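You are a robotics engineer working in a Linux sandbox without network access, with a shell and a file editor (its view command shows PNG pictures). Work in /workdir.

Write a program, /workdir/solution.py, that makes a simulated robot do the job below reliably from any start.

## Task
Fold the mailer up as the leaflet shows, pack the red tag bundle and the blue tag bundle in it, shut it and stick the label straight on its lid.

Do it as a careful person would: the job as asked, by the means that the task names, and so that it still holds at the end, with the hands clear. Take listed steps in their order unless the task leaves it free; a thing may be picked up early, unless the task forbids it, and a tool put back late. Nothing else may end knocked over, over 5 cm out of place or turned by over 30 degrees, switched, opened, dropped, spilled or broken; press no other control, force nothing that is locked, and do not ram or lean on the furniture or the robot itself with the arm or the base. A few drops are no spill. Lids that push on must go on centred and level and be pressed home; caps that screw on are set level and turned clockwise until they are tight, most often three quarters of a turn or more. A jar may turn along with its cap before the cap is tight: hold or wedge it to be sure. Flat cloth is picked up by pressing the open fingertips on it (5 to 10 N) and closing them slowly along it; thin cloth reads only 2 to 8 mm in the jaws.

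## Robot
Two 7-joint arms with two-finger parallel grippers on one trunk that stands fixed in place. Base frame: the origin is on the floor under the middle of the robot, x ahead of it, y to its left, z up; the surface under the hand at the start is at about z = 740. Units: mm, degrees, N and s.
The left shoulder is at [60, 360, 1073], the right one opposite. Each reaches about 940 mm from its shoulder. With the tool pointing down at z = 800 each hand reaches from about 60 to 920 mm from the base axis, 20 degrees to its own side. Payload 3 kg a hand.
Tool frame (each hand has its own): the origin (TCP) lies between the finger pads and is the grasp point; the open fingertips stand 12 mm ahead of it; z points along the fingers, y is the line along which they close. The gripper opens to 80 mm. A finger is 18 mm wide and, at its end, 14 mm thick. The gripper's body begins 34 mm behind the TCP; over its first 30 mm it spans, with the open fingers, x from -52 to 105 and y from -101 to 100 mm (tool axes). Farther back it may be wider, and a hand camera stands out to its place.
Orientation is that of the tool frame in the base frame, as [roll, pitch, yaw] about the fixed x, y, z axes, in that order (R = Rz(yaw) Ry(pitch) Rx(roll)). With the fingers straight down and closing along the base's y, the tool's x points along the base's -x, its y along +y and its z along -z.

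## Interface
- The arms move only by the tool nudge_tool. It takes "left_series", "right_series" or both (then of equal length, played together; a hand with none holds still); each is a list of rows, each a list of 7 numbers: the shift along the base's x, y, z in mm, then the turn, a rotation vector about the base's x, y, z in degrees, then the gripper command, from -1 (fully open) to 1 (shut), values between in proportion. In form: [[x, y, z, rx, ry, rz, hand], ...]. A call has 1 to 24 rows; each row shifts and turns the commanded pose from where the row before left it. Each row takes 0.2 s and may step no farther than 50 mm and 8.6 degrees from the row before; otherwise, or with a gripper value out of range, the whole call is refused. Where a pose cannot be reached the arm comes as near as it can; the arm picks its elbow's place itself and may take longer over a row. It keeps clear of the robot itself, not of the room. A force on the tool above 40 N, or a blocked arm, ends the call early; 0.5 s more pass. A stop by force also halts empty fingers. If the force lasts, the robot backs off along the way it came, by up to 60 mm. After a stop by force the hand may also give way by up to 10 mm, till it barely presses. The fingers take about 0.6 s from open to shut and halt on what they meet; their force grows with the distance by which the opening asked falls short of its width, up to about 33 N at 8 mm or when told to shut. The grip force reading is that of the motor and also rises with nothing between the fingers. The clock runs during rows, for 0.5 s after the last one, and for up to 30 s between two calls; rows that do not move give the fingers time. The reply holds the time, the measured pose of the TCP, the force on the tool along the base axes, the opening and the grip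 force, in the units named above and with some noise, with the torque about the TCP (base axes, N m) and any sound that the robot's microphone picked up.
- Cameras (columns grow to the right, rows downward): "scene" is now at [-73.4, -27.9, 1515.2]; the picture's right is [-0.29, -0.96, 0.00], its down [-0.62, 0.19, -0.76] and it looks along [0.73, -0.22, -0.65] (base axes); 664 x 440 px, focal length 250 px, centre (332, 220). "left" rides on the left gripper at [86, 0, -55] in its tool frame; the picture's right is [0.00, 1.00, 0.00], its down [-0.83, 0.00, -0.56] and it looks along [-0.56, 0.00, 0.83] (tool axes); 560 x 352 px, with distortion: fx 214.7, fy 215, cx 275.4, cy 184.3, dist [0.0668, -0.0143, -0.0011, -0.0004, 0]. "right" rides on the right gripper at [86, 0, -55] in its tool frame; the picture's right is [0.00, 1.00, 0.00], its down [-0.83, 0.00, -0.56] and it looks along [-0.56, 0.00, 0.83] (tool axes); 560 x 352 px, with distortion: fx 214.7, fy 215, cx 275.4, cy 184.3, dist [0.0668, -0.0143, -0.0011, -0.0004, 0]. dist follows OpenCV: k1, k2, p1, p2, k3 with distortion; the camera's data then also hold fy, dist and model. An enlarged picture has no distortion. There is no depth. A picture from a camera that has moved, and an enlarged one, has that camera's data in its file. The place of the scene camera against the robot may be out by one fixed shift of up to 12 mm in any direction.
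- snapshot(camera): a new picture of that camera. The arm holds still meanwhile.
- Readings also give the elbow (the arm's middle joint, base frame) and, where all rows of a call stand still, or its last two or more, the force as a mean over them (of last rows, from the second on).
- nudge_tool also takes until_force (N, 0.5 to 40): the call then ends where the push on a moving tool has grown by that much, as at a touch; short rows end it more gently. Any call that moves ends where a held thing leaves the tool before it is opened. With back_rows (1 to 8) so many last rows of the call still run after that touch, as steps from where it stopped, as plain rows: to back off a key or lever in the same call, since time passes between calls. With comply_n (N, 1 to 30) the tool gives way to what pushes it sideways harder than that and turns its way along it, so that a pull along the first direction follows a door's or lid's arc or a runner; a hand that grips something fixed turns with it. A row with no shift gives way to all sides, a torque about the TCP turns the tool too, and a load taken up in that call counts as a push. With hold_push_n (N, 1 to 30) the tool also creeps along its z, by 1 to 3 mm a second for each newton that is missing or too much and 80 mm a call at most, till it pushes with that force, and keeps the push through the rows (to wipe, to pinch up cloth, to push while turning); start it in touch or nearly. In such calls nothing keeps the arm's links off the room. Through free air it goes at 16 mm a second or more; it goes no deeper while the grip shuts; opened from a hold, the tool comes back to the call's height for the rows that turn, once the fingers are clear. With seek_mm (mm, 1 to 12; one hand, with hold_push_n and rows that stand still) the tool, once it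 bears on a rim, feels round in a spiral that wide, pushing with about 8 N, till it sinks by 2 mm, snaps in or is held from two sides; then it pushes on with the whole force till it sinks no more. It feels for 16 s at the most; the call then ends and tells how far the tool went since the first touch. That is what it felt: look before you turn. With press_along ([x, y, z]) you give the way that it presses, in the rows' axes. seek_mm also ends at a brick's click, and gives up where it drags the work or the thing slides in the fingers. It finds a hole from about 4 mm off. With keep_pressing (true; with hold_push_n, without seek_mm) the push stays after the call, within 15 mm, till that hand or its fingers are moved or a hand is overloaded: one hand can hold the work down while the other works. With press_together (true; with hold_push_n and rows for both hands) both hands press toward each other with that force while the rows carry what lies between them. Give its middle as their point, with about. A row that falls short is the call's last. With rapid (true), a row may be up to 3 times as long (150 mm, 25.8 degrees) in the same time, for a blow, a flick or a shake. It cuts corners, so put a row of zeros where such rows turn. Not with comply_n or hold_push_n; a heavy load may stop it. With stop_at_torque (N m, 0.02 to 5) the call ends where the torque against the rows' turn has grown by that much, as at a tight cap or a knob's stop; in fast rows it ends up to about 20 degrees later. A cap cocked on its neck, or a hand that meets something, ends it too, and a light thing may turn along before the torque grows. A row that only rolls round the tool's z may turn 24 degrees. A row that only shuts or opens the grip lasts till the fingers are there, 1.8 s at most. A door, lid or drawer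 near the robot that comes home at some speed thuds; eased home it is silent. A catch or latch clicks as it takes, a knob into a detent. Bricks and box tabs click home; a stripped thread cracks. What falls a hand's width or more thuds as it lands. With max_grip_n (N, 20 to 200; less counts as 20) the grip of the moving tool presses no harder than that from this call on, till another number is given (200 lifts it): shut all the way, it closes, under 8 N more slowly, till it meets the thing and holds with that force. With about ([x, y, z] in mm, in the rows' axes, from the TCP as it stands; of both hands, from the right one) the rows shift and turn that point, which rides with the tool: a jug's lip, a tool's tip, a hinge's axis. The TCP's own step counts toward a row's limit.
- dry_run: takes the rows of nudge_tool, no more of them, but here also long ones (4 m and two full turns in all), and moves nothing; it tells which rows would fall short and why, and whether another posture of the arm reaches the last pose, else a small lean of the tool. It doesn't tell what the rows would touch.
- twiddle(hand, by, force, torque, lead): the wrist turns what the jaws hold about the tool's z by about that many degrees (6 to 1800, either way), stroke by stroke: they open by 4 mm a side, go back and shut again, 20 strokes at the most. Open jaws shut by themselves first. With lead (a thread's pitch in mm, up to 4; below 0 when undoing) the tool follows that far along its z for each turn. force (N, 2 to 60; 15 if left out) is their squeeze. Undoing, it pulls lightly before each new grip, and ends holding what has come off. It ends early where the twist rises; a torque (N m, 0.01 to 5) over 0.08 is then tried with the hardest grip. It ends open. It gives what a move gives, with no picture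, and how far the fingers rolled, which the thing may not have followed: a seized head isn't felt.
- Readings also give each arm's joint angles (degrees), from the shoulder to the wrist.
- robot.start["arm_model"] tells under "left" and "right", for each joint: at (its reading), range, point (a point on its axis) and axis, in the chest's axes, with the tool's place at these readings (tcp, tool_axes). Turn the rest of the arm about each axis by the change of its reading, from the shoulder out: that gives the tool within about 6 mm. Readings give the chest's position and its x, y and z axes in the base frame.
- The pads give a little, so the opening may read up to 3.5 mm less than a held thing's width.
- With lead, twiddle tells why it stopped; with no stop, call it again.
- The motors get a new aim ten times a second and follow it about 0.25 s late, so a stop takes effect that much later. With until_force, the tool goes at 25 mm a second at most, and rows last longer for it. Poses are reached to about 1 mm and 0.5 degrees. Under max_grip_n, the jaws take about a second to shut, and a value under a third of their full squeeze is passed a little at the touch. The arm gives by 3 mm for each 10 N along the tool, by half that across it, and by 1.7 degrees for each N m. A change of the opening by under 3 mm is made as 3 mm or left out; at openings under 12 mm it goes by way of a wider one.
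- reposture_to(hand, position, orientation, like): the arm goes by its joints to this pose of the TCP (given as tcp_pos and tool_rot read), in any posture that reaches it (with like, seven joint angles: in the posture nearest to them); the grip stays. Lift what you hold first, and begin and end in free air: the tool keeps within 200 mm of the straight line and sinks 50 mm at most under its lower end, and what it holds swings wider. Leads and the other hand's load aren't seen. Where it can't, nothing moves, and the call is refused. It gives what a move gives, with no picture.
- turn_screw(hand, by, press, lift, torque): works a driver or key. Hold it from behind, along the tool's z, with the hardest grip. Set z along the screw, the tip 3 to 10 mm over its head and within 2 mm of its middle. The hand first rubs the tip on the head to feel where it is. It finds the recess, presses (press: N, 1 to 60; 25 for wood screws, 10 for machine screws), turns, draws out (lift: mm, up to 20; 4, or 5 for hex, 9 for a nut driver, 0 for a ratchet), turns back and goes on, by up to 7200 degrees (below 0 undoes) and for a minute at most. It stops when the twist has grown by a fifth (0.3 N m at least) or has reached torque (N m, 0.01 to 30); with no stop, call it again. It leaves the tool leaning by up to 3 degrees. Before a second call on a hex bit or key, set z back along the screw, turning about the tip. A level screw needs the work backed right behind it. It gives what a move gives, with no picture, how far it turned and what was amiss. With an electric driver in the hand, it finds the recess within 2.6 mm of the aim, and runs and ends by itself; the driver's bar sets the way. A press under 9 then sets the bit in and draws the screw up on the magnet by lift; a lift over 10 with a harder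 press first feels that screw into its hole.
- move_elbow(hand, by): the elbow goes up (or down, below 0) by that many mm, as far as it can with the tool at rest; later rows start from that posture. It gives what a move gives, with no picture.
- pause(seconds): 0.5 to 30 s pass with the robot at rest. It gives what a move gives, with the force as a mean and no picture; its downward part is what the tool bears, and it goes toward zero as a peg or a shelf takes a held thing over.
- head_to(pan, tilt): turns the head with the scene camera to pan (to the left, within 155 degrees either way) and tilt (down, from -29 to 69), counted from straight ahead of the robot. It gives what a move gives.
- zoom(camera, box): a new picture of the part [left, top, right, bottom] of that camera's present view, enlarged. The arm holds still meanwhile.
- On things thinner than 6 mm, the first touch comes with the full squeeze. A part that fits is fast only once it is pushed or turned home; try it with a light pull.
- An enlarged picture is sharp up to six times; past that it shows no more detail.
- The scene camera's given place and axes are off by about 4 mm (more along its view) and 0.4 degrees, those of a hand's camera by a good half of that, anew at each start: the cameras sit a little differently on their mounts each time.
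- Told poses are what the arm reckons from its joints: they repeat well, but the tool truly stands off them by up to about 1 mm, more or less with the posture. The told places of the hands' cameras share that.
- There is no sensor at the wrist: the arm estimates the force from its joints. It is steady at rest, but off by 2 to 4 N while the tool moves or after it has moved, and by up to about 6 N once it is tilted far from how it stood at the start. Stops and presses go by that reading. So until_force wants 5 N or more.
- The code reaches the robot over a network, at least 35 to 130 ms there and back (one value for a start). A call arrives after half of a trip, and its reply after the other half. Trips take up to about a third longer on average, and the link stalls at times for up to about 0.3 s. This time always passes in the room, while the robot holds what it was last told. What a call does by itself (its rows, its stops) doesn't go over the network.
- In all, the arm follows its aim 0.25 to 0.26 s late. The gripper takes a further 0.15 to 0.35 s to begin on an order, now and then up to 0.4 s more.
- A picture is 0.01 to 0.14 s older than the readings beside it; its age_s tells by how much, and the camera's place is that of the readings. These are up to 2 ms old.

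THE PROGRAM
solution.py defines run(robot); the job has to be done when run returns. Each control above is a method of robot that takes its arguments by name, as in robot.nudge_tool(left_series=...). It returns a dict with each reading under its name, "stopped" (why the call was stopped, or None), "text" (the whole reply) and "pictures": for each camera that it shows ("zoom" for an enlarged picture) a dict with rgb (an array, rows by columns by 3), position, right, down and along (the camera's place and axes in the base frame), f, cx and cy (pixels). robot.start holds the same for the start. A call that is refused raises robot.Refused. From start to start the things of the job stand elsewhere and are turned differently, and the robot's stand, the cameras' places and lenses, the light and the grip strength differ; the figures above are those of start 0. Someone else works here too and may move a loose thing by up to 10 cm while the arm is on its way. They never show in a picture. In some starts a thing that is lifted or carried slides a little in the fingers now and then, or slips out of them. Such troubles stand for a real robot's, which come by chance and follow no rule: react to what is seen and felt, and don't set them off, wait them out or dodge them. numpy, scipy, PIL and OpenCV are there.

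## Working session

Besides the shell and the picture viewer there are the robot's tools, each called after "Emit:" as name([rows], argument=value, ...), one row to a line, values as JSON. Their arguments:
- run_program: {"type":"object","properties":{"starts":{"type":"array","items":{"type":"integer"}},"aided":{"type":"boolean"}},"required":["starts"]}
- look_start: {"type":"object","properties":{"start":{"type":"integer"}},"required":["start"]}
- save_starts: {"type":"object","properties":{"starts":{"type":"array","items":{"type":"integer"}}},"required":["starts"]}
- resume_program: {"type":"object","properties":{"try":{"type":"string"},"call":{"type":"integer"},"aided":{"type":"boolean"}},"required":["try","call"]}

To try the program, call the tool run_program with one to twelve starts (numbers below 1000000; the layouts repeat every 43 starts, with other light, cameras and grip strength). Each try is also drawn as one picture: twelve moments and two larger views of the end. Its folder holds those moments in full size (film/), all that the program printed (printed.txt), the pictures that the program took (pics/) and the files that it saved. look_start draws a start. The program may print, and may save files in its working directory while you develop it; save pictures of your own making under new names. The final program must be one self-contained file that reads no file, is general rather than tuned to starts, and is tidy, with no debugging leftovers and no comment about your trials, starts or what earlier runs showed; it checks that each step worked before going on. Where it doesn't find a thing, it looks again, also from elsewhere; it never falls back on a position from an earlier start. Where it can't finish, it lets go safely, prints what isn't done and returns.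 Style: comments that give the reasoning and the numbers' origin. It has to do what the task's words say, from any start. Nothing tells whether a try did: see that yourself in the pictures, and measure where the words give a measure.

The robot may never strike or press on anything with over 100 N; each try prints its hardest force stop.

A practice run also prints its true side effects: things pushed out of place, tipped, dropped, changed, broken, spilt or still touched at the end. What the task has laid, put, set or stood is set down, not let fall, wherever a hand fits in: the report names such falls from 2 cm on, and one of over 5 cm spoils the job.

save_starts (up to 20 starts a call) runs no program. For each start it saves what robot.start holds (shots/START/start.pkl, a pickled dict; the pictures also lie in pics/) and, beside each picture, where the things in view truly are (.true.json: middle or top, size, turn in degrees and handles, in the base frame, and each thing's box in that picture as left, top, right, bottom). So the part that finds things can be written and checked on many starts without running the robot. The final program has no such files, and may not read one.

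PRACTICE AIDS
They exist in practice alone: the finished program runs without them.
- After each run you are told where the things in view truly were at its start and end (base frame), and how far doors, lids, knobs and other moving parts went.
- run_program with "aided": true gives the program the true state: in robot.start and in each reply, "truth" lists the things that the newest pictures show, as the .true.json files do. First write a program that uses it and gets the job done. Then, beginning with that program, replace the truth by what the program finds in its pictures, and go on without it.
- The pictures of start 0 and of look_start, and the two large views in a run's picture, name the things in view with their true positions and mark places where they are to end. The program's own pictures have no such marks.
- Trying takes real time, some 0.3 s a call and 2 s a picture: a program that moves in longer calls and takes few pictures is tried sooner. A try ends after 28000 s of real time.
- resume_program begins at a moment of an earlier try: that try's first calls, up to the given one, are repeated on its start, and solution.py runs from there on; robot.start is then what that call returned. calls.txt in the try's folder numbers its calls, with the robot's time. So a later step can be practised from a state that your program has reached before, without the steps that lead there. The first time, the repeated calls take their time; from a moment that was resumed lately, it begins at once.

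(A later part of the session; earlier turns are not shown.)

```bash
cd /workdir; cat src/e_job.py | sed -n 1,470p
```

```text
# ------------------------------------------------------------------ the table and the bundles

SIDE = {'right': 1, 'left': -1}
OTHER = {'right': 'left', 'left': 'right'}
GRIP_X = 50.0       # the front wall and the tuck flap are pinched this far from the middle
BUNDLE_GRIP = 20    # N; the lightest grip that the robot offers
BUNDLE_OPENING = 56     # 8 mm to spare on either side; any wider, and a finger would reach the parts behind the slots


class Bench:
    """What is known about the table, and the ways to find out."""

    def __init__(self, robot):
        self.arms = Arms(robot)
        self.box, self.folds, self.bundles = None, {}, {}
        self.edge = self.leaflet = self.label = self.whole_view = None

    def rest(self, hand, height=290):
        self.arms.swing_to(hand, at_rest(hand, height), AT_REST)

    def overview(self):
        """The work area from the head; hands that are 460 mm up hide none of it."""
        for hand in HANDS:
            self.rest(hand, 460)
        if self.whole_view is None:
            self.arms.call('head_to', pan=0, tilt=48)
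            self.whole_view = self.arms.look('scene')
        return self.arms.zoom(self.whole_view, np.array([580, -40, TABLE]), 680)

    def hand_views(self):
        """Pictures from both hands that cover the work area between them."""
        for hand, y, camera in (('left', 330, Y), ('right', -330, -Y), ('left', 330, -X), ('right', -330, -X)):
            self.rest(hand)
            self.arms.go(hand, Pose((500, y, TABLE + 290), downward(camera), 80))
            view = self.arms.look(hand)
            self.rest(hand)
            yield view

    def seek(self, what, see, view=None):
        """The first thing that `see` finds, from the head or else from the hands."""
        found = see(view or self.overview())
        views = self.hand_views()
        while not found:
            view = next(views, None)
            if view is None:
                raise Trouble(f'the {what} is nowhere to be seen')
            found = see(view)
        return found

    def seek_blank(self, view=None):
        self.box = self.seek('flat mailer', lambda v: see_blank(v, self.edge), view).frame

    def seek_label(self, view=None):
        self.label = self.seek('label', lambda v: see_label(v, self.edge), view)

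    def seek_bundle(self, colour, view=None):
        # Farther left than the left hand's resting place stand other red and blue things.
        self.bundles[colour] = self.seek(colour + ' bundle', lambda v: next(
            (frame for frame in see_bundles(v, colour, self.edge) if frame.y < 560), None), view)

    def survey(self):
        view = self.overview()
        self.edge = self.seek("table's edge", see_edge, view)
        self.leaflet = see_leaflet(view, self.edge)
        self.seek_blank(view)
        self.seek_label(view)
        for colour in ('red', 'blue'):
            self.seek_bundle(colour, view)
        # The head's camera may be out by 20 mm, a hand's by a quarter of that.
        rough = self.edge
        self.edge = next((x for x in map(see_edge, self.hand_views()) if x and abs(x - rough) < 45), None)
        if self.edge is None:
            raise Trouble("the hands' cameras do not find the table's edge where the head's does")

    def calibrate(self):
        """Find how each hand's camera sits, from the flat blank seen with the hand turned two ways.

        Tells whether the blank lay still meanwhile.
        """
        views = []
        self.rest('right')
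        for hand in HANDS:
            for camera in (-SIDE[hand] * Y, -X):
                self.arms.go(hand, [Pose(self.box(0, 40, 170) + 30 * camera, downward(camera), 80)] * 2)
                views.append(self.arms.look(hand))
            self.rest(hand)
        fit = Fit(views, MAILER, self.box, mounts=('left', 'left', 'right', 'right'))
        if fit.support < 600 or fit.bare > .02:
            return False
        self.box = fit.frame
        self.arms.mounts.update(fit.mounts)
        return True

    def measure(self, hand, **loose):
        """Bring the mailer's place and the named folds up to date from where that hand is."""
        loose = {name.replace('_', ' '): spread for name, spread in loose.items()}
        # A fold that has been worked is known to a few degrees; an untouched one is flat.
        loose = {**{name: 3 for name in self.folds}, **loose}
        folds = {name: self.folds.get(name, 0) for name in loose}
        view = self.arms.look(hand)
        fit_from = lambda start: Fit([view], MAILER, start, folds, loose, reaches=(24, 12, 6, 3, 2))
        fit = fit_from(self.box)
        if fit.support < 90 or fit.bare > .03:      # it may have been moved: try from where most card shows, too
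            start, _ = search(view, view.card - view.table.astype(float), MAILER, folds, self.box, 130, 40)
            fit = max(fit, fit_from(start), key=Fit.merit)
        if fit.frame.gap(self.box) > 10:        # a fold may have taken up some of that first misfit
            fit = max(fit, fit_from(fit.frame), key=Fit.merit)
        if fit.support < 40 or fit.bare > .1:
            raise Trouble('the mailer is not as it should be by now')
        self.box, self.folds = fit.frame, fit.folds
        return fit

    def unmoved(self, *hands):
        """Whether the mailer still lies where it was measured, as seen from a hand that is about to touch it."""
        fit = Fit([self.arms.look(hand) for hand in hands], MAILER, self.box, self.folds)
        return fit.support >= 25 and fit.bare < .05 and fit.frame.gap(self.box) < 12

    def has_left(self, view, fold, was):
        """Whether the card is gone from where it would stand out, were that fold still at the angle `was`."""
        then, now = (view.cover(MAILER.polygons(self.box, folds)) for folds in ({**self.folds, fold: was}, self.folds))
        beyond = (then > now) & view.clear
        return beyond.sum() > 100 and view.card[beyond].mean() < .5

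    def look_down(self, hand, **loose):
        """Measure the mailer from above the upright lid, whose flap reaches up to 214 mm."""
        self.arms.go(hand, [Pose(self.box(0, 0, 260), downward(self.box.way(0, -1)), 80)] * 2)
        return self.measure(hand, **loose)

    def watch(self):
        """Measure the mailer from the right hand's resting place, which is out of the left hand's way."""
        self.arms.go('right', Pose(at_rest('right', 290).place, downward(-Y), 80))
        self.measure('right')

    def carry_box(self, goal):
        """Take the box to another place by its finished right wall, gripped in front of the wing."""
        arms, start = self.arms, self.box
        grip = lambda box, opening=0, height=44: wall_grip(box, 'right', opening, height, -36)
        arms.go('right', [grip(start, 30, 245), grip(start, 30, 90), grip(start, 30)] + [grip(start)] * 4)
        arms.go('right', [grip(start.toward(goal, t)) for t in steps(0, 1, .1)])
        arms.go('right', [grip(goal, 30)] * 3 + [grip(goal, 30, 245)])
        self.box = goal


class Bundles(Bench):
    """Moving the tag bundles."""

    def bundle_grip(self, bundle, offset):
        """The left hand's grip across a bundle, `offset` from its middle toward its +x end and the camera."""
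        camera = bundle.way(1, 0)
        for lean in (0, 8, 15, 22):     # a far bundle is reached with the wrist leaning back
            axes = downward(camera, camera * np.sign(camera @ (SHOULDER['left'] - bundle.origin)), lean)
            pose = Pose(bundle(0, 0, 5 + TIP * cos(lean) + 9 * sin(lean)) + camera * offset, axes, BUNDLE_OPENING)
            if max(stretch('left', pose), stretch('left', pose.raised(120))) < 700:
                break
        return pose

    def holds_bundle(self):
        return self.arms.aim['left'].opening == 0 and 32 < self.arms.opening('left') < 46

    def face_bundle(self, colour):
        """Choose the end of a bundle that the camera is to be at, and make that its +x."""
        last = self.bundles[colour]
        bearing = np.degrees(np.arctan2(*(last.origin - SHOULDER['left'])[1::-1]))
        # The last joint is in the middle of its range with the camera 140 degrees round from the arm. From 110 on,
        # either end is less than half a turn from the headings in which bundles are set down.
        middle = Frame(last.x, last.y, max(bearing + 140, 110))
        self.bundles[colour] = Frame(last.x, last.y, middle.yaw + wrap(last.yaw - middle.yaw, 180))
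        if self.arms.aim['left'].axes[:, 0] @ self.bundles[colour].way(1, 0) < cos(130):
            self.arms.go('left', self.bundle_grip(middle, 0).raised(120))   # the short way may pass the joint's end

    def sight_bundle(self, colour, offset, height):
        """Look at a bundle from that height over its grip; tells whether it lies where it was last seen."""
        last = self.bundles[colour]
        self.arms.settle('left', self.bundle_grip(last, offset).raised(height))
        near = [frame for frame in see_bundles(self.arms.look('left'), colour, self.edge) if frame.gap(last, 0) < 150]
        if near:
            self.bundles[colour] = Frame(near[0].x, near[0].y, last.yaw + wrap(near[0].yaw - last.yaw, 180))
        elif height > 100:
            self.seek_bundle(colour)
        return bool(near) and self.bundles[colour].gap(last, 46) < height / 4

    def take_bundle(self, colour, offset):
        """Pick it up; gives the grip as it would be with the bundle lying at the base's origin."""
        arms = self.arms
        for _ in range(8):
            self.face_bundle(colour)
            if not (self.sight_bundle(colour, offset, 120) and self.sight_bundle(colour, offset, 40)):
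                continue
            bundle = self.bundles[colour]
            grip = self.bundle_grip(bundle, offset)
            with contextlib.suppress(Trouble):      # a finger that lands on it shows in the opening below
                arms.go('left', [grip.raised(25), grip, grip], step=10)
                arms.grip('left', 0, 5, max_grip_n=BUNDLE_GRIP)
            if self.holds_bundle():
                return Pose(bundle.to_own(grip.place), bundle.axes.T @ grip.axes, 0)
            self.drop_grip()
        raise Trouble(f'the {colour} bundle could not be gripped')

    @staticmethod
    def carrying(grip, frame, height):
        """The hand's pose that has the bundle at that frame, with its underside so high."""
        return Pose(frame.to_base(grip.place) + Z * height, frame.axes @ grip.axes, 0)

    def drop_grip(self):
        self.arms.grip('left', BUNDLE_OPENING)
        self.arms.go('left', self.arms.aim['left'].raised(120), max_grip_n=200)

    def shift_bundle(self, colour, slot):
        """Carry a bundle to another place on the table, low enough for a slip to be harmless."""
        arms = self.arms
        for _ in range(4):
            grip = self.take_bundle(colour, 0)
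            # Far to the left only a strip is free, so that part of the way runs along y.
            right, left = sorted((self.bundles[colour], slot), key=lambda frame: frame.y)
            way = [self.carrying(grip, frame, 26) for frame in (Frame(left.x, right.y, left.yaw), slot)]
            arms.go('left', [arms.aim['left'].raised(26), *way], step=30)
            if self.holds_bundle():
                arms.go('left', [self.carrying(grip, slot, .5)] * 2, step=6)
                self.drop_grip()
                self.bundles[colour] = slot
                return
            self.drop_grip()
            self.seek_bundle(colour)
        raise Trouble(f'the {colour} bundle keeps slipping out')

    def park_bundles(self):
        """Set both bundles down to the left of where the mailer is folded."""
        # Another job's parts lie there, from 108 to 302 mm behind the table's edge. The strip before them
        # serves unless it is too near the shoulder for the elbow; then the strip behind them is within reach.
        if self.edge > 360:
            slots = [Frame(self.edge + 46, y, 90) for y in (490, 380)]
        else:
            slots = [Frame(self.edge + 365, y, 180) for y in (420, 340)]
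        # The nearer one goes first and farthest: a bundle that slipped out over the other would stay on top of it.
        for colour, slot in zip(sorted(self.bundles, key=lambda c: self.bundles[c].gap(slots[0], 0)), slots):
            self.shift_bundle(colour, slot)
        self.rest('left')

    def pack(self, colour, x):
        """Lay a bundle on the mailer's floor, lengthwise from front to back, at that x."""
        arms = self.arms
        # Gripped near its front end, the hand stays clear of the lid.
        grip = self.take_bundle(colour, 30)
        at = lambda x, y, z: self.carrying(grip, Frame(*self.box(x, y)[:2], self.box.yaw - 90), z)
        lifted = arms.aim['left'].raised(26)
        arms.go('left', [lifted, lifted.shifted(Y * min(0, 270 - lifted.place[1]))], step=30)
        self.watch()
        way_in = [at(-190, -30, 26), at(-150, -70, 80), at(x, -57, 80)]
        arms.go('left', way_in, step=30)
        if self.holds_bundle():
            self.watch()        # the bundle would hide a box that has been moved away from the left camera
            arms.go('left', [at(x, -57, 80)] * 2, step=30)
            self.measure('left')
            # The palm meets the front wall's top with the bundle 6 mm over the floor. A bundle that has slid
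            # forward in the fingers lands on that wall instead, and is tried again farther in.
            for y in (3, 10, 17):
                arms.go('left', [at(x, y - 30, 78), at(x, y, 74), at(x, y, 74)], step=20)
                arms.feel('left', at(x, y, 8.5))
                if arms.aim['left'].place[2] < at(x, y, 40).place[2]:
                    break
            else:
                arms.go('left', [at(x, y, 78), *way_in[::-1]], step=30)     # back to where it can be set down
                raise Trouble(f'the {colour} bundle does not go into the box')
            # Pushed against the back wall, it leaves room for the tuck flap.
            arms.go('left', [arms.aim['left'].shifted(self.box.way(0, 6, .5))] * 2, step=3)
            arms.grip('left', 45)
        arms.go('left', [at(x, y, z).opened(45) for y, z in ((3, 70), (-20, 230))], max_grip_n=200)

    def shift_back(self, x):
        """Grip a bundle that lies against the front wall, at that x, and take it to the back wall."""
        arms = self.arms
        at = lambda y, z, opening: Pose(self.box(x, y, z), downward(self.box.way(0, -1)), opening)
        arms.go('left', [at(-50, 230, 48), at(-34, 90, 48), at(-34, 90, 48)])
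        arms.feel('left', at(-34, 26, 48))
        arms.grip('left', 0, 5, max_grip_n=BUNDLE_GRIP)
        arms.go('left', [arms.aim['left'].shifted(self.box.way(0, 13, 1))] * 2, step=3)
        arms.grip('left', 45)
        arms.go('left', [at(-27, 90, 45), at(-50, 230, 45)], max_grip_n=200)

    def make_room(self, colour):
        """The hand reaches 102 mm to either side of a bundle, lower than the walls' tops."""
        if (abs(self.box.to_own(self.bundles[colour].origin)[:2]) < (200, 165)).all():
            self.look_down('right')
            self.carry_box(Frame(*self.box(0, 100)[:2], self.box.yaw))
            self.rest('right')

    def fill(self):
        """Pack until both bundles are seen in the box, clear of the tuck flap's way down the front wall."""
        if self.bundles['blue'].y < self.bundles['red'].y:      # it lies in the red one's way
            # Between the two strips, and no nearer to the shoulder than the elbow allows.
            self.shift_bundle('blue', Frame(max(self.edge + 215, 430), 270, 180))
        inside, colour = {}, 'red'
        for _ in range(8):
            if colour:
                self.make_room(colour)
                self.pack(colour, -30 if any(x > 0 for x, _ in inside.values()) else 30)
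            view, packed = self.look_down('left').views[0], colour
            inside = {colour: place for colour in self.bundles if (place := see_packed(view, colour, self.box))}
            colour = next((colour for colour in self.bundles if colour not in inside), None)
            if colour:
                self.rest('left')
                if packed not in inside:
                    self.seek_bundle(colour)
                continue
            x, front = min(inside.values(), key=lambda place: place[1])
            if front > -44:     # against the back wall a bundle ends at -39; the flap takes up from -53 to -50
                return
            self.shift_back(x)
        raise Trouble('the bundles do not get to their places in the box')


# ------------------------------------------------------------------ folding
# Creasing and pinching poses keep the named point of the finger on the card as it swings about its crease.

def front_pinch(box, fold, opening=0, height=0, tip=0):
    """The right hand's pinch on the front wall; `tip` raises the floor about the back crease."""
    crease = box(GRIP_X, DEPTH - 2 * DEPTH * cos(tip), height + 2 * DEPTH * sin(tip))
    return Section(crease, box.way(0, 1), box.way(1, 0)).arc(47, fold, fold - 90, opening)


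def front_hook(box, fold, out=0):
    """The lower pad under the blank's front edge, which is lifted by `fold` about the back crease."""
    section = Section(box(GRIP_X, DEPTH), box.way(0, 1), box.way(1, 0))
    return section.arc(165 + out, fold, np.interp(fold, (0, 9), (-21, -27)), 56, -28, TIP - 15)


def front_rub(box, fold, out=0):
    """The same from the bare table: the pad's very end pushes on that edge, 3 mm or 7 N, till it gets under it."""
    by = lambda folds, values: np.interp(fold, folds, values)
    section, opening = Section(box(GRIP_X, DEPTH), box.way(0, 1), box.way(1, 0)), by((30, 58), (80, 56))
    return section.arc(165 + out - by((0, 2, 25, 45), (3, 4, 4, 0)), fold, by((13, 35), (-2.6, -27)),
                       opening, -opening / 2, TIP - by((25, 50), (1, 12)))


def tuck_pinch(box, hand, fold, opening=0, height=0, back=0, lag=0, pitch=14, x=GRIP_X):
    """A pinch 40 mm up the tuck flap, with the back wall and the lid in one plane at `fold`.

    The flap trails that plane by `lag` degrees; `back` withdraws the hand along the flap.
    """
    s = SIDE[hand]
    section = Section(box(s * x, DEPTH, height), box.way(0, -1), box.way(s, 0))
    u = -(WALL + LID) * cos(fold) - (40 + back) * cos(fold - lag)
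    h = (WALL + LID) * sin(fold) + (40 + back) * sin(fold - lag)
    return section.pose(u, h + HALF_CARD, fold - lag - 90, opening, pitch=pitch)


def holder(box, hand, opening=0, height=0):
    """The pinch that holds the lid upright, with the wrist leaning away from the other hand.

    The lid's crease gives by 4 degrees, so the back wall then leans out by 2 or 3: the side walls'
    tops only fit between front and back wall while these do not lean in.
    """
    return tuck_pinch(box, hand, 90.3, opening, height, lag=-1.2, pitch=25)


def ear_pose(box, hand, end, wall, fold, radius, height, opening, across=0, ahead=0, yaw=None, pitch=0):
    """A tool point (see Section.pose) on an ear, `radius` from its crease and `height` up the wall.

    `end` is 1 for the back wall and -1 for the front one, which stands at `wall` degrees.
    """
    s, yaw = SIDE[hand], fold if yaw is None else yaw
    up = box.way(0, end * cos(wall), sin(wall))
    along = lambda a: box.way(s * cos(a), -end * sin(wall) * sin(a), cos(wall) * sin(a))
    axes = tool_axes(-up * cos(pitch) - along(yaw) * sin(pitch), end * along(yaw))
    point = box(85 * s, DEPTH * end, HALF_CARD) + up * height + along(fold) * radius
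    return Pose(point - along(yaw - 90) * across - axes[:, 2] * ahead, axes, opening)


def wall_grip(box, hand, opening=0, height=44, y=-8):
    return Pose(box(85 * SIDE[hand], y, height), downward(box.way(0, -1)), opening)


class Folding(Bundles):
    """Folding the blank into an open box.

    A crease keeps about two thirds of what it is bent beyond 14 degrees, so whatever has to
    stand by itself is bent well past its place and then let back.
    """

    def pinches(self, hand, what):
        if not 1.5 < self.arms.opening(hand) < 6:       # the card reads 2.8 mm, empty jaws 0
            raise Trouble(f'the {hand} hand has not got the {what}')

    def stations(self):
        """Where the mailer lies for the first folds, for its right side and for its left side."""
        # 590 mm out, both arms work round it with room to spare; a forearm passes up to 210 mm behind it.
        x = min(590, self.leaflet - 228)
        # The feeder ends 75 mm left of the label; at the three stations the right hand reaches out that low
        # by 215, 335 and 205 mm.
        clear = self.label.y + 75 + 10
        return (Frame(490 + (self.edge - 285) * .35, max(0, clear + 215), -22),
                Frame(x, max(50, clear + 335), -62), Frame(x, max(-50, clear + 205), -108))

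    def slide_blank(self, goal, near, straight):
        """Drag the blank with one fingertip pair of each hand until it is that near to the goal."""
        # Leaning outward keeps the wrists apart; leaning more, the left camera would graze the parts beside it.
        arms, lean = self.arms, {'left': 10, 'right': 16}
        for _ in range(12):
            middle, target = self.box(0, 40), goal(0, 40)     # 105 mm round this point there is card all over
            way, twist = target - middle, wrap(goal.yaw - self.box.yaw)
            if abs(way[0]) < near and abs(way[1]) < 2 * near and abs(twist) < straight:
                return
            # The card lags the fingers by a tenth of the way and a quarter of the turn.
            length = np.linalg.norm(way)
            way *= 1 + min(.1 * length + 4, 12) / max(length, 4)
            twist = np.clip(1.25 * twist + 8 * np.sign(twist) * (abs(twist) > 4), -70, 70) * (abs(twist) > straight / 2)

            # Where the right hand would meet the feeder, it pulls alone, at the middle.
            alone = np.linalg.norm(middle - 105 * heading(90 - twist / 2) - 55 * Y - self.label(0, 40)) < 205
            aside = {'left': 105 * Y + 10 * Z, 'right': 105 * Y} if alone else dict.fromkeys(HANDS, 0)
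            twist *= not alone

            def pressing(hand, share, z):
                spot = middle + way * share - SIDE[hand] * 105 * heading(90 + twist * (share - .5)) + aside[hand]
                return Pose(spot + Z * z, downward(-SIDE[hand] * Y, -SIDE[hand] * Y, lean[hand]), 0)

            hands = lambda shares, z: {hand: [pressing(hand, share, z) for share in shares] for hand in HANDS}

            arms.move(**hands([0, 0], 150))
            if self.follow_blank() > 15:        # it has been moved meanwhile
                continue
            try:
                arms.move(**hands([0, 0], 23))
            except Trouble:     # elbows that have wandered inward bring the wrists together
                arms.move(**hands([0], 150))
                for hand in HANDS:
                    self.rest(hand)
                continue
            arms.sync(*HANDS)
            arms.move(**hands([0, 0], 14.3), step=3)      # 2.5 mm into the card presses with about 8 N
            with contextlib.suppress(Trouble):      # a stroke that is cut short only leaves more for the next
                arms.move(**hands(steps(0, 1, 8 / (length + 105 * abs(np.radians(twist)) + 1)), 14.3))
            arms.move(**{hand: arms.aim[hand].raised(10) for hand in HANDS}, step=4)
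            arms.move(**{hand: [arms.aim[hand].raised(125)] * 2 for hand in HANDS})
            turned = Frame(0, 0, self.box.yaw + .75 * twist)
            middle = (arms.aim['left'].place + arms.aim['right'].place) / 2 - aside['right']
            self.box = Frame(*(middle - .07 * way - turned.way(0, 40))[:2], turned.yaw)
            self.follow_blank()
        raise Trouble('the blank does not slide into place')

    def follow_blank(self):
        """Find the blank under the raised hands; gives how far it lay from where it was thought to."""
        views, guess = [self.arms.look(hand) for hand in HANDS], self.box
        start, _ = search(views[0], views[0].card - views[0].table.astype(float), MAILER, {}, guess, 120, 40)
        fit = Fit(views, MAILER, start)
        if fit.support > 140 and fit.bare < .04:
            self.box = fit.frame
        else:
            self.seek_blank()
        return self.box.gap(guess)

    def bring_to_edge(self):
        """A flat card cannot be pinched off the table, so slide its front wall out over the edge."""
        # It sweeps a circle of 240 mm radius when it turns, so it is turned where the table is clear.
        clear = Frame(min(max(self.edge + 130, 470), self.leaflet - 255), 40, self.box.yaw)
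        if abs(wrap(self.box.yaw + 90)) > 25:
            self.slide_blank(Frame(*clear(0, -40)[:2], clear.yaw), 40, 180)
            self.slide_blank(Frame(clear.x - 40, clear.y, -90), 60, 30)
        # 35 mm of overhang suits the finger. Nearer than 256 mm the hand would meet the robot's base plate,
        # and farther out than 380 mm the wrist has no room.
        self.slide_blank(Frame(np.clip(self.edge - 35, 256, 380) + 111, 94, -90), 7, 7)

    def hook_front(self):
        """Lift the front wall and pinch it; tells whether the blank was still in place for that."""
        arms, box = self.arms, self.box
        overhangs = box(0, -111)[0] < self.edge - 15
        ready = front_hook(box, -1, 15) if overhangs else front_rub(box, 0, 15).raised(8)
        hold = lambda z, y=88: Pose(box(-48, y, z), downward(box.way(0, -1), box.way(0, 1), 35), 80)
        arms.swing_to('left', hold(200, 140), (-22, 56, 50, 105, -25, 72, 30))
        arms.swing_to('right', ready.raised(170), (15, 40, 40, 133, -105, 40, 52))
```

```bash
cd /workdir; cat src/e_job.py | sed -n 470,866p
```

```text
        arms.swing_to('right', ready.raised(170), (15, 40, 40, 133, -105, 40, 52))
        arms.move(left=[hold(45)] * 2, right=[ready.raised(45)] * 2)
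        if not self.unmoved(*HANDS):
            arms.move(**{hand: arms.aim[hand].raised(130) for hand in HANDS})
            return False
        arms.move(left=[hold(26)] * 2, right=[ready] * 2, step=20)
        arms.sync(*HANDS)
        # With the back wall held down, floor and front wall rise as one, till the jaws can close on them.
        arms.go('left', [hold(13)] * 2, step=6)
        if overhangs:
            arms.go('right', [front_hook(box, -1)] * 2, step=6)
            self.lift_front([front_hook(box, fold) for fold in steps(-1, 58, 3)])
        else:
            self.rub_front()
        arms.wait(3)
        arms.go('right', [front_pinch(self.box, 63, tip=tip) for tip in steps(56, 30, 5)])
        arms.go('left', [hold(40, 98), hold(200, 140)])
        self.rest('left')
        return True

    def lift_front(self, way):
        self.arms.go('right', way)
        self.arms.go('right', [front_pinch(self.box, 63, opening, tip=56) for opening in (20, 0, 0, 0, 0)])
        self.pinches('right', 'front wall')

    def rub_front(self):
        """Where the table meets the robot's base plate, only the pad's friction can lift the edge.

        The edge creeps off the pad within a second, so the stroke starts quickly. Even one that
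        loses the edge leaves it some 5 mm up, where the next finds more hold.
        """
        arms = self.arms
        for _ in range(6):
            arms.go('right', [front_rub(self.box, 0, 15).raised(z) for z in (30, 8, -1, -1)], step=20)
            self.box = Frame(*self.box(0, 3)[:2], self.box.yaw)     # pushed till it slides, the push is known
            arms.go('right', front_rub(self.box, 0).raised(-1), step=3)
            with contextlib.suppress(Trouble):
                return self.lift_front([front_rub(self.box, fold) for fold in (2, 7, 13, 19, *steps(22, 58, 3))])
            arms.go('right', [front_rub(self.box, fold, 20) for fold in (58, 30)])
        raise Trouble('the front wall does not come off the table')

    def get_hold(self):
        for _ in range(4):
            self.bring_to_edge()
            if self.calibrate() and self.hook_front():
                return
            self.seek_blank()
        raise Trouble("the blank does not stay at the table's edge")

    def front_wall(self):
        """Crease the pinched front wall and take the blank by it to the first station."""
        arms, box = self.arms, self.box
        # Set the floor down on the table; the last 3 degrees slowly, as a pinched crease is stiff.
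        box = Frame(max(box.x, self.edge + 110), box.y, box.yaw)
        arms.go('right', [front_pinch(box, 70, tip=tip) for tip in (30, *steps(30, 3, 5), *steps(3, 0, .75))], step=15)
        arms.go('right', [front_pinch(box, fold) for fold in (*steps(70, 126, 5), *steps(126, 80, 6))])
        self.box, self.folds = self.stations()[0], {'front': 80, 'back': 25, 'lid': 0, 'tuck': 0}
        # A low elbow would swing out to the room's wall on the way; 1305 mm is near the top of its circle.
        arms.call('move_elbow', hand='right', by=max(5, 1305 - arms.reply['right_elbow'][2]))
        arms.go('right', [front_pinch(box.toward(self.box, t), 80, height=1) for t in steps(0, 1, .08)], step=20)
        self.pinches('right', 'front wall')

    def take_lid(self):
        """The first fold has left the back wall and the lid some 25 degrees up: pinch the tuck flap there."""
        arms = self.arms
        behind = tuck_pinch(self.box, 'left', 24, back=60, lag=-15)
        arms.swing_to('left', behind.raised(120), (10, 40, 0, 110, 60, 90, -60))
        arms.grip('left', 80)
        self.measure('left', back=8)
        at = lambda *rest, **options: tuck_pinch(self.box, 'left', 24, *rest, lag=-10, **options)
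        arms.go('left', [at(80, back=60), at(80)])
        arms.grip('left', 0)
        self.pinches('left', 'tuck flap')

    def crease_front(self):
        """The hand cannot roll far enough with the wall pinched, so one fingertip lays it nearly flat."""
        arms, box = self.arms, self.box

        def push(fold, x=-20):
            u, h = -42 * cos(fold) - HALF_CARD * sin(fold), 42 * sin(fold) + HALF_CARD * (1 - cos(fold))
            return Section(box(x, -DEPTH), box.way(0, 1), box.way(1, 0)).pose(u, h, 0, 30, -15, TIP)

        arms.go('right', [front_pinch(box, 75)] + [front_pinch(box, 75, 30)] * 3 + [push(62, GRIP_X), push(62)])
        arms.go('right', [push(fold) for fold in (*steps(62, 125, 6), *steps(125, 152, 3))])
        for fold in (158, 164, 170):    # from 140 degrees on the ears bear on the side flaps and give slowly
            arms.go('right', [push(fold - 3), push(fold)])
            arms.wait(2)
        arms.go('right', [push(fold) for fold in steps(170, 72, 7)] + [front_pinch(box, 86, 30)])
        arms.grip('right', 0)
        self.pinches('right', 'front wall')
        self.folds.update({'front': 87, 'right front ear': -30, 'left front ear': -30})

    def back_wall(self):
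        """Raise the back wall by the tuck flap, on the way to the second station, and crease it there."""
        arms, start, goal = self.arms, self.box, self.stations()[1]
        arms.go('left', [tuck_pinch(start, 'left', fold, height=-1, lag=np.interp(fold, (24, 36), (-10, 0)))
                         for fold in steps(24, 55, 4)])
        way = [(Frame(*start.toward(goal, t * t).origin[:2], start.toward(goal, t).yaw), 55 + 35 * t)
               for t in steps(0, 1, .07)]
        arms.move(left=[tuck_pinch(box, 'left', fold) for box, fold in way],
                  right=[front_pinch(box, 86, height=1) for box, _ in way], step=20)
        self.pinches('left', 'tuck flap')
        arms.wait(2)
        # Ease the crease's spring off, or it would tip the box backward once the front is free.
        arms.go('left', [tuck_pinch(goal, 'left', 83, height=-1), tuck_pinch(goal, 'left', 76, height=-2, lag=-7)])
        self.box, self.folds['back'] = goal, 76
        opened = front_pinch(goal, 86, 40)
        arms.go('right', [opened.opened(0)] + [opened] * 3 + [opened.backed(45)])
        arms.go('right', [self.over_flap('right', 150)] * 2)
        self.measure('right', right_front_ear=20, left_front_ear=20)
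        arms.settle('right', self.over_flap('right', 24))
        arms.go('right', [self.over_flap('right', 12)] * 2, step=4)
        x = -self.box.to_own(arms.pose('left').place)[0]
        at = lambda fold, opening=0: tuck_pinch(self.box, 'left', fold, opening, x=x,
                                                lag=np.interp(fold, (76, 90, 100, 149), (-7, 0, 0, 14)))
        arms.go('left', [at(fold) for fold in steps(76, 149, 5)])
        arms.wait(4)
        arms.go('left', [at(fold) for fold in steps(149, 90, 5)])
        self.renew_hold('left')
        self.folds['back'] = 90
        arms.go('right', self.over_flap('right', 30))

    def renew_hold(self, hand):
        """Loosen the pinch on the tuck flap, so that the box settles on the table, and take it afresh."""
        self.arms.go(hand, [self.arms.aim[hand].opened(30)] * 3 + [holder(self.box, hand, 30)])
        self.arms.go(hand, [holder(self.box, hand)] * 4 + [holder(self.box, hand, height=-1)])
        self.pinches(hand, 'tuck flap')

    def over_flap(self, hand, height):
        """Over the end of that side's flat flap, looking at the box; at 12 mm the fingertips hold it down."""
        s = SIDE[hand]
        return Pose(self.box(180 * s, 0, height), downward(self.box.way(s, 0)), 56)

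    def inspect_side(self, hand, **loose):
        self.arms.go(hand, [self.over_flap(hand, 150)] * 2)
        return self.measure(hand, **loose)

    def back_ear(self, hand, start=-12):
        """Push that side's back ear in from the fold `start`, so far that it springs back to about 82 degrees."""
        arms, box, s = self.arms, self.box, SIDE[hand]

        def push(fold):
            # The outer finger pushes the ear. The pitch keeps the hand off the lid and its wing, and from
            # -12 degrees on the plug on the hand's back passes in front of the wing. At 130 degrees the hand
            # has reached the lid, and goes on along it.
            by = lambda folds, values: np.interp(fold, folds, values)
            opening = by((0, 20, 60, 90, 130), (80, 62, 72, 72, 28))
            radius, height = by((0, 90, 130, 140), (42, 43, 42, 50)), by((0, 20, 45), (24, 32, 36))
            return ear_pose(box, hand, 1, 88, fold, radius, height, opening,
                            opening / 2 - by((90, 130), (HALF_CARD, 7)), 8, np.clip(fold, 0, 90),
                            by((0, 20, 45, 60, 90, 130), (34, 37, 27, 20, 19, 22)))

        outside = push(start).shifted(box.way(60 * s, 0, 45) if start < 0 else box.way(10 * s, -30, 90))
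        arms.swing_to(hand, outside.raised(120), (-14, 42, 39, 91, 5, 63, -100))
        arms.go(hand, outside)
        arms.settle(hand, push(start))
        arms.go(hand, [push(fold) for fold in (*steps(start, 128, 6), *steps(128, 136, 3))])
        arms.wait(4)
        arms.go(hand, [push(fold) for fold in steps(136, 70, 8)] + [push(70).shifted(box.way(10 * s, -30, 90))])

    def front_ear(self, hand):
        arms, box = self.arms, self.box
        pinch = lambda fold, opening=0, height=38: ear_pose(box, hand, -1, 90, fold, 35, height, opening)
        arms.go(hand, [pinch(-15, 76, 120), pinch(-15, 76)])     # turned like this, it comes down clear of the wing
        arms.grip(hand, 0)
        self.pinches(hand, 'front ear')

        def sweep(fold, height=38):
            # Beyond square, the outer finger's front corner pushes on alone. An ear that stuck out over
            # the side flap would be lifted by it, and would tip the front wall outward.
            radius = np.interp(fold, (90, 120), (26, 38))
            corner = ear_pose(box, hand, -1, 90, fold, radius, height, 24, 12 - HALF_CARD, yaw=90)
            return corner.shifted(box.way(0, 9 - HALF_CARD * cos(fold)))

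        arms.go(hand, [pinch(fold) for fold in steps(-15, 90, 7)] + [pinch(90, 8), sweep(90), sweep(90)])
        arms.go(hand, [sweep(fold) for fold in steps(90, 152, 6)])
        arms.wait(3)
        arms.go(hand, [sweep(fold) for fold in steps(152, 78, 8)] + [sweep(78, 110)])

    def ears(self, hand):
        """Turn that side's two ears in; the other hand holds the lid."""
        back, front = hand + ' back ear', hand + ' front ear'
        to_do = [(back, 0, self.back_ear), (front, -28, self.front_ear)]
        self.inspect_side(hand)
        for _ in range(2):
            for _, _, turn_in in to_do:
                turn_in(hand)
            self.folds.update({back: 82, front: 88})
            view = self.inspect_side(hand, **{back: 15, front: 15}).views[0]
            to_do = [(ear, was, turn_in) for ear, was, turn_in in to_do if not self.has_left(view, ear, was)]
            if not to_do:
                return
        raise Trouble(f'the {to_do[0][0]} does not stay turned in')

    def lift_flap(self, hand):
        """Get a finger under that side's flap, while the other hand tips the box, and crease it upward."""
        arms, box, s, other = self.arms, self.box, SIDE[hand], OTHER[hand]
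        section = Section(box(WIDTH * s, 0), box.way(-s, 0), box.way(0, -1))
        # Rolled by 35 degrees, the lower finger reaches 24 mm in under an edge that is 30 mm up.
        hook = lambda x: section.pose(WIDTH - x, 30, -35, 76, -38, TIP - 24)
        held, check = arms.aim[other], lambda: self.pinches(other, 'tuck flap')
        tipped = lambda deg: held.raised(.5).turned(box(-211 * s, 0), box.way(0, -s), deg)
        # 6 degrees would do, but a box that turns in the pinch by 4 takes its flap 20 mm away and 30 mm down.
        # A flap that is bent at the wall's top has its edge up already, and nearer to the crease.
        tip, radius = (0, 104) if self.folds.get(hand + ' top', 0) > 15 else (10, 120)

        def lift(fold):
            opening, pitch = np.interp(fold, (25, 50), (76, 24)), np.interp(fold, (30, 70), (0, 10))
            return section.arc(radius, fold, -35, opening, -opening / 2, TIP - 24, pitch)

        arms.swing_to(hand, hook(234).raised(170), (5, 40, 10, 110, -10, 50, -10))
        arms.move(**{hand: hook(234), other: tipped(tip)})
        arms.go(hand, [hook(190)] * 2, step=10, check=check)
        arms.move(**{hand: [hook(190).shifted(box.way(1.5 * k * s, 0, 2.5 * k)) for k in range(1, 8)] + [lift(24)],
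                     other: [tipped(deg) for deg in steps(tip, 0, 1.5)] + [held]}, check=check)
        arms.go(hand, [lift(fold) for fold in steps(24, 82, 4)], check=check)
        arms.wait(3)
        arms.go(hand, [lift(fold) for fold in steps(82, 42, 8)] + [lift(38).opened(50), lift(38).opened(50).backed(40)])
        check()

    def regain_hold(self, hand):
        """Take that hand out from under its flap, and have the other one pinch the tuck flap wherever it is now."""
        clear = self.arms.aim[hand].opened(76).backed(50)
        self.arms.go(hand, [self.arms.aim[hand].opened(76)] * 3 + [clear, clear.raised(150)], step=20)
        self.leave_tuck(OTHER[hand])
        self.put_back(**{hand + ' outer': 15, 'lid': 10})
        self.inspect_side(hand, **{hand + ' outer': 10, 'lid': 5})
        self.take_tuck(OTHER[hand])
        self.inspect_side(hand)

    def raise_side(self, hand):
        arms, outer, other = self.arms, hand + ' outer', OTHER[hand]
        for _ in range(4):
            try:
                self.lift_flap(hand)
            except Trouble:     # the tipped box has slipped out of the pinch, or the finger has met something
                self.regain_hold(hand)
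                continue
            self.folds[outer] = 42
            arms.go(hand, [self.over_flap(hand, 170).shifted(self.box.way(30 * SIDE[hand], 0))] * 2)
            view = self.measure(hand, **{outer: 15}).views[0]
            if np.linalg.norm(arms.pose(other).place - holder(self.box, other).place) > 6:     # it slid in the pinch
                self.renew_hold(other)
                self.measure(hand)
            if not self.has_left(view, outer, 0):
                continue
            if self.folds[outer] > 25:
                return
            # A back ear that sticks out by 20 degrees holds the wall down, and the flap bends at its top instead.
            self.folds.update({outer: 5, hand + ' top': 25})
            self.measure(hand, **{outer: 8, hand + ' top': 15})
            self.back_ear(hand, 55)
        raise Trouble(f'the {hand} side flap does not come up')

    def roll_side(self, hand):
        """Stand the flap up and roll its inner wall over the ears."""
        arms, box, s = self.arms, self.box, SIDE[hand]
        section = Section(box(WIDTH * s, -8), box.way(-s, 0), box.way(0, -1))
        back = 25 + FINGER      # the inner finger's back does the pushing

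        def push(fold, out=0):
            # The jaws open only on the way up, which keeps the low side of the hand in from the feeder.
            u = -104 * cos(fold) - HALF_CARD * sin(fold) - np.interp(fold, (35, 75), (14, 0)) - out
            opening = np.interp(fold, (42, 70), (14, 50))
            return section.pose(u, HALF_CARD + 104 * sin(fold), -30, opening, opening / 2 + FINGER, TIP, pitch=8)

        def over(fold):
            radius = np.interp(fold, (0, 90), (47, 58))
            u, h = radius * sin(fold) - HALF_CARD * cos(fold), RIM + radius * cos(fold) + HALF_CARD * sin(fold)
            roll, pitch = np.interp(fold, (0, 80), (-30, 0)), np.interp(fold, (40, 90), (8, 4))
            return section.pose(u, h, roll, 50, back, TIP, pitch)

        # The outer finger's face stands at u while the inner one sweeps the inner wall down.
        astride = lambda u, z, opening: section.pose(u, z, 0, opening, -opening / 2, TIP, pitch=4)
        arms.go(hand, push(38, 16).raised(70))
        arms.settle(hand, push(38, 16))
        arms.go(hand, [push(fold) for fold in steps(34, 90, 5)] + [over(fold) for fold in steps(0, 90, 7)])
        arms.go(hand, [astride(-5, 42, 50), astride(-3, 42, 50), astride(-3, 24, 50)], step=4)
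        arms.go(hand, [astride(-2, 20, 38)] * 2 + [astride(-2, 18, 26)] * 3)
        if arms.opening(hand) > 30:
            raise Trouble(f'the {hand} inner wall does not go down')

    def lock_side(self, hand):
        """Press the inner wall's two tabs into the floor, with the jaws still astride the wall."""
        arms, box = self.arms, self.box
        # Here z is the height of the palm, which meets the wall's top at 61 mm and presses with 20 N at 48.
        home = lambda z, opening: wall_grip(box, hand, opening, z - PALM)
        # The slots leave the tabs 1.4 mm of play, and under a load the tabs do not slide. So the jaws shut to
        # centre the wall, set the tabs over the slots with an opening near 10 mm, and only then does the palm press.
        # The jaws meet an opening to within a millimetre, hence the several tries.
        arms.heard = ''
        for opening in (10.2, 0, 10.8, 9.8, 11.4) * 2:
            arms.go(hand, [home(63, 0)] * 4 + [home(63, 15)] * 3 + [home(63, opening)] * 5)
            with contextlib.suppress(Trouble):      # tabs that stand on the floor stop the press
                arms.go(hand, [home(z, opening) for z in (60, 57, 55, 53, 51, 50, 50)]
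                        + [home(z, 14) for z in (50, 50, 50, 49.5, 49, 48, 48)], until_force=35)
            arms.go(hand, [home(z, 14) for z in (58, 63)])
            if arms.heard.count('click') >= 2:
                break
        else:
            raise Trouble(f"the {hand} wall's tabs do not click into the floor")
        arms.go(hand, [home(66, 24)] * 3 + [wall_grip(box, hand, 24)])
        self.folds.update({f'{hand} {name}': 90 for name in ('outer', 'top', 'inner', 'front ear', 'back ear')})

    def leave_tuck(self, hand):
        held = self.arms.aim[hand].opened(40)
        clear = held.backed(50)
        self.arms.go(hand, [held] * 3 + [clear, clear.shifted(self.box.way(150 * SIDE[hand], 0, 20))])

    def may_stay(self):
        """Whether the box is at the third station, or cannot be carried: that takes its right wall and a raised lid."""
        return self.box.gap(self.stations()[2]) < 30 or 'right inner' not in self.folds or self.folds['lid'] > 10

    def put_back(self, **loose):
        """Find the open box from above and, if it has been moved, put it where both arms can work on it."""
        for hand in HANDS:
            self.rest(hand)
        for _ in range(3):
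            self.look_down('right', **loose)
            if self.may_stay():
                self.arms.go('right', self.over_flap('right', 290))
                return
            self.carry_box(self.stations()[2])
        raise Trouble('the box does not stay in its place')

    def take_tuck(self, hand):
        arms = self.arms
        for _ in range(3):
            # The flap is pinched where it stands, or the box would slide; pressed down, it can be drawn upright.
            lean = self.folds['back'] + self.folds['lid'] - 91.5
            at = holder(self.box, hand, 60, 1).shifted(self.box.way(0, -(LID + 40) * sin(np.clip(lean, -5, 8))))
            arms.swing_to(hand, at.backed(50).shifted(self.box.way(60 * SIDE[hand], 0, 10)), AT_TUCK)
            arms.go(hand, [at.backed(50)] * 2)
            if self.may_stay() and self.unmoved(hand):
                with contextlib.suppress(Trouble):
                    shut = at.opened(0)
                    arms.go(hand, [at] + [shut] * 5 + [shut.raised(-2)] * 2 + [holder(self.box, hand, height=-1)])
                    return self.pinches(hand, 'tuck flap')
            self.leave_tuck(hand)
            self.put_back()
        raise Trouble(f'the {hand} hand does not get hold of the tuck flap')

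    def change_sides(self):
        """Take the box by its finished wall to the third station, where the hands swap their roles."""
        arms, start = self.arms, self.box
        arms.go('right', [wall_grip(start, 'right')] * 4)
        self.leave_tuck('left')
        self.box = self.stations()[2]
        arms.go('right', [wall_grip(start.toward(self.box, t), 'right') for t in steps(0, 1, .1)])
        arms.go('right', [wall_grip(self.box, 'right', 30)] * 3 + [wall_grip(self.box, 'right', 30, 90)])
        self.inspect_side('right')
        self.take_tuck('right')

    def wing(self, hand, start=-15, lid=0):
        """Turn that side's wing in from the fold `start`, with the hand pointing at it from the side."""
        arms, box, s = self.arms, self.box, SIDE[hand]

        def push(fold, opening, radius=47):
            # The front finger's tip rolls on the wing's outer face: with its back up to 90 degrees, then its pad.
            across, radius = (opening / 2 + FINGER, radius) if fold <= 90 else (opening / 2, radius - FINGER)
            x = 77 + radius * cos(fold) + HALF_CARD * sin(fold) + 9 * sin(25)
            y = 52.5 - radius * sin(fold) + HALF_CARD * cos(fold)
            upright = Pose(box(s * x, y + across, 120), tool_axes(box.way(-s * cos(25), 0, -sin(25)), Z), opening)
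            return upright.backed(TIP).turned(box(0, DEPTH, RIM), box.way(1, 0), lid)

        before = lambda fold: push(fold, np.interp(fold, (0, 70), (20, 48)),
                                   np.interp(fold, (-15, 0, 90), (45, 43, 47)))
        beyond = lambda fold: push(fold, np.interp(fold, (90, 125, 156), (48, 34, 16)))
        outside = before(start).shifted(box.way(45 * s, 0))
        arms.swing_to(hand, outside.raised(30), (5, 45, -10, 100, 80, 70, -20))
        arms.go(hand, outside)
        arms.settle(hand, before(start))
        arms.go(hand, [*map(before, steps(start, 90, 8)), *map(beyond, steps(90, 156, 8))])
        arms.wait(2)
        arms.go(hand, [*map(beyond, steps(156, 91, 10))]
                + [beyond(91).shifted(box.way(x * s, 0, z)) for x, z in ((60, 0), (90, 190))])
        self.folds[hand + ' wing'] = 90

    def wings(self):
        self.arms.go('left', wall_grip(self.box, 'left', 24, 90))
        self.inspect_side('left')
        self.wing('left')
        self.leave_tuck('right')
        self.take_tuck('left')
        self.inspect_side('right')
        self.wing('right')
        self.leave_tuck('left')

    def set_wings(self):
        """A wing that sticks out would land on the side wall and keep the lid from shutting."""
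        for _ in range(4):
            self.put_back(right_wing=15, left_wing=15, lid=10)
            hand = min(HANDS, key=lambda hand: self.folds[hand + ' wing'])
            if self.folds[hand + ' wing'] > 82 or self.folds['lid'] > 35:       # by then the wings are inside
                return
            self.wing(hand, self.folds[hand + ' wing'] - 20, self.folds['lid'])
        raise Trouble("the lid's wings do not stay turned in")
```

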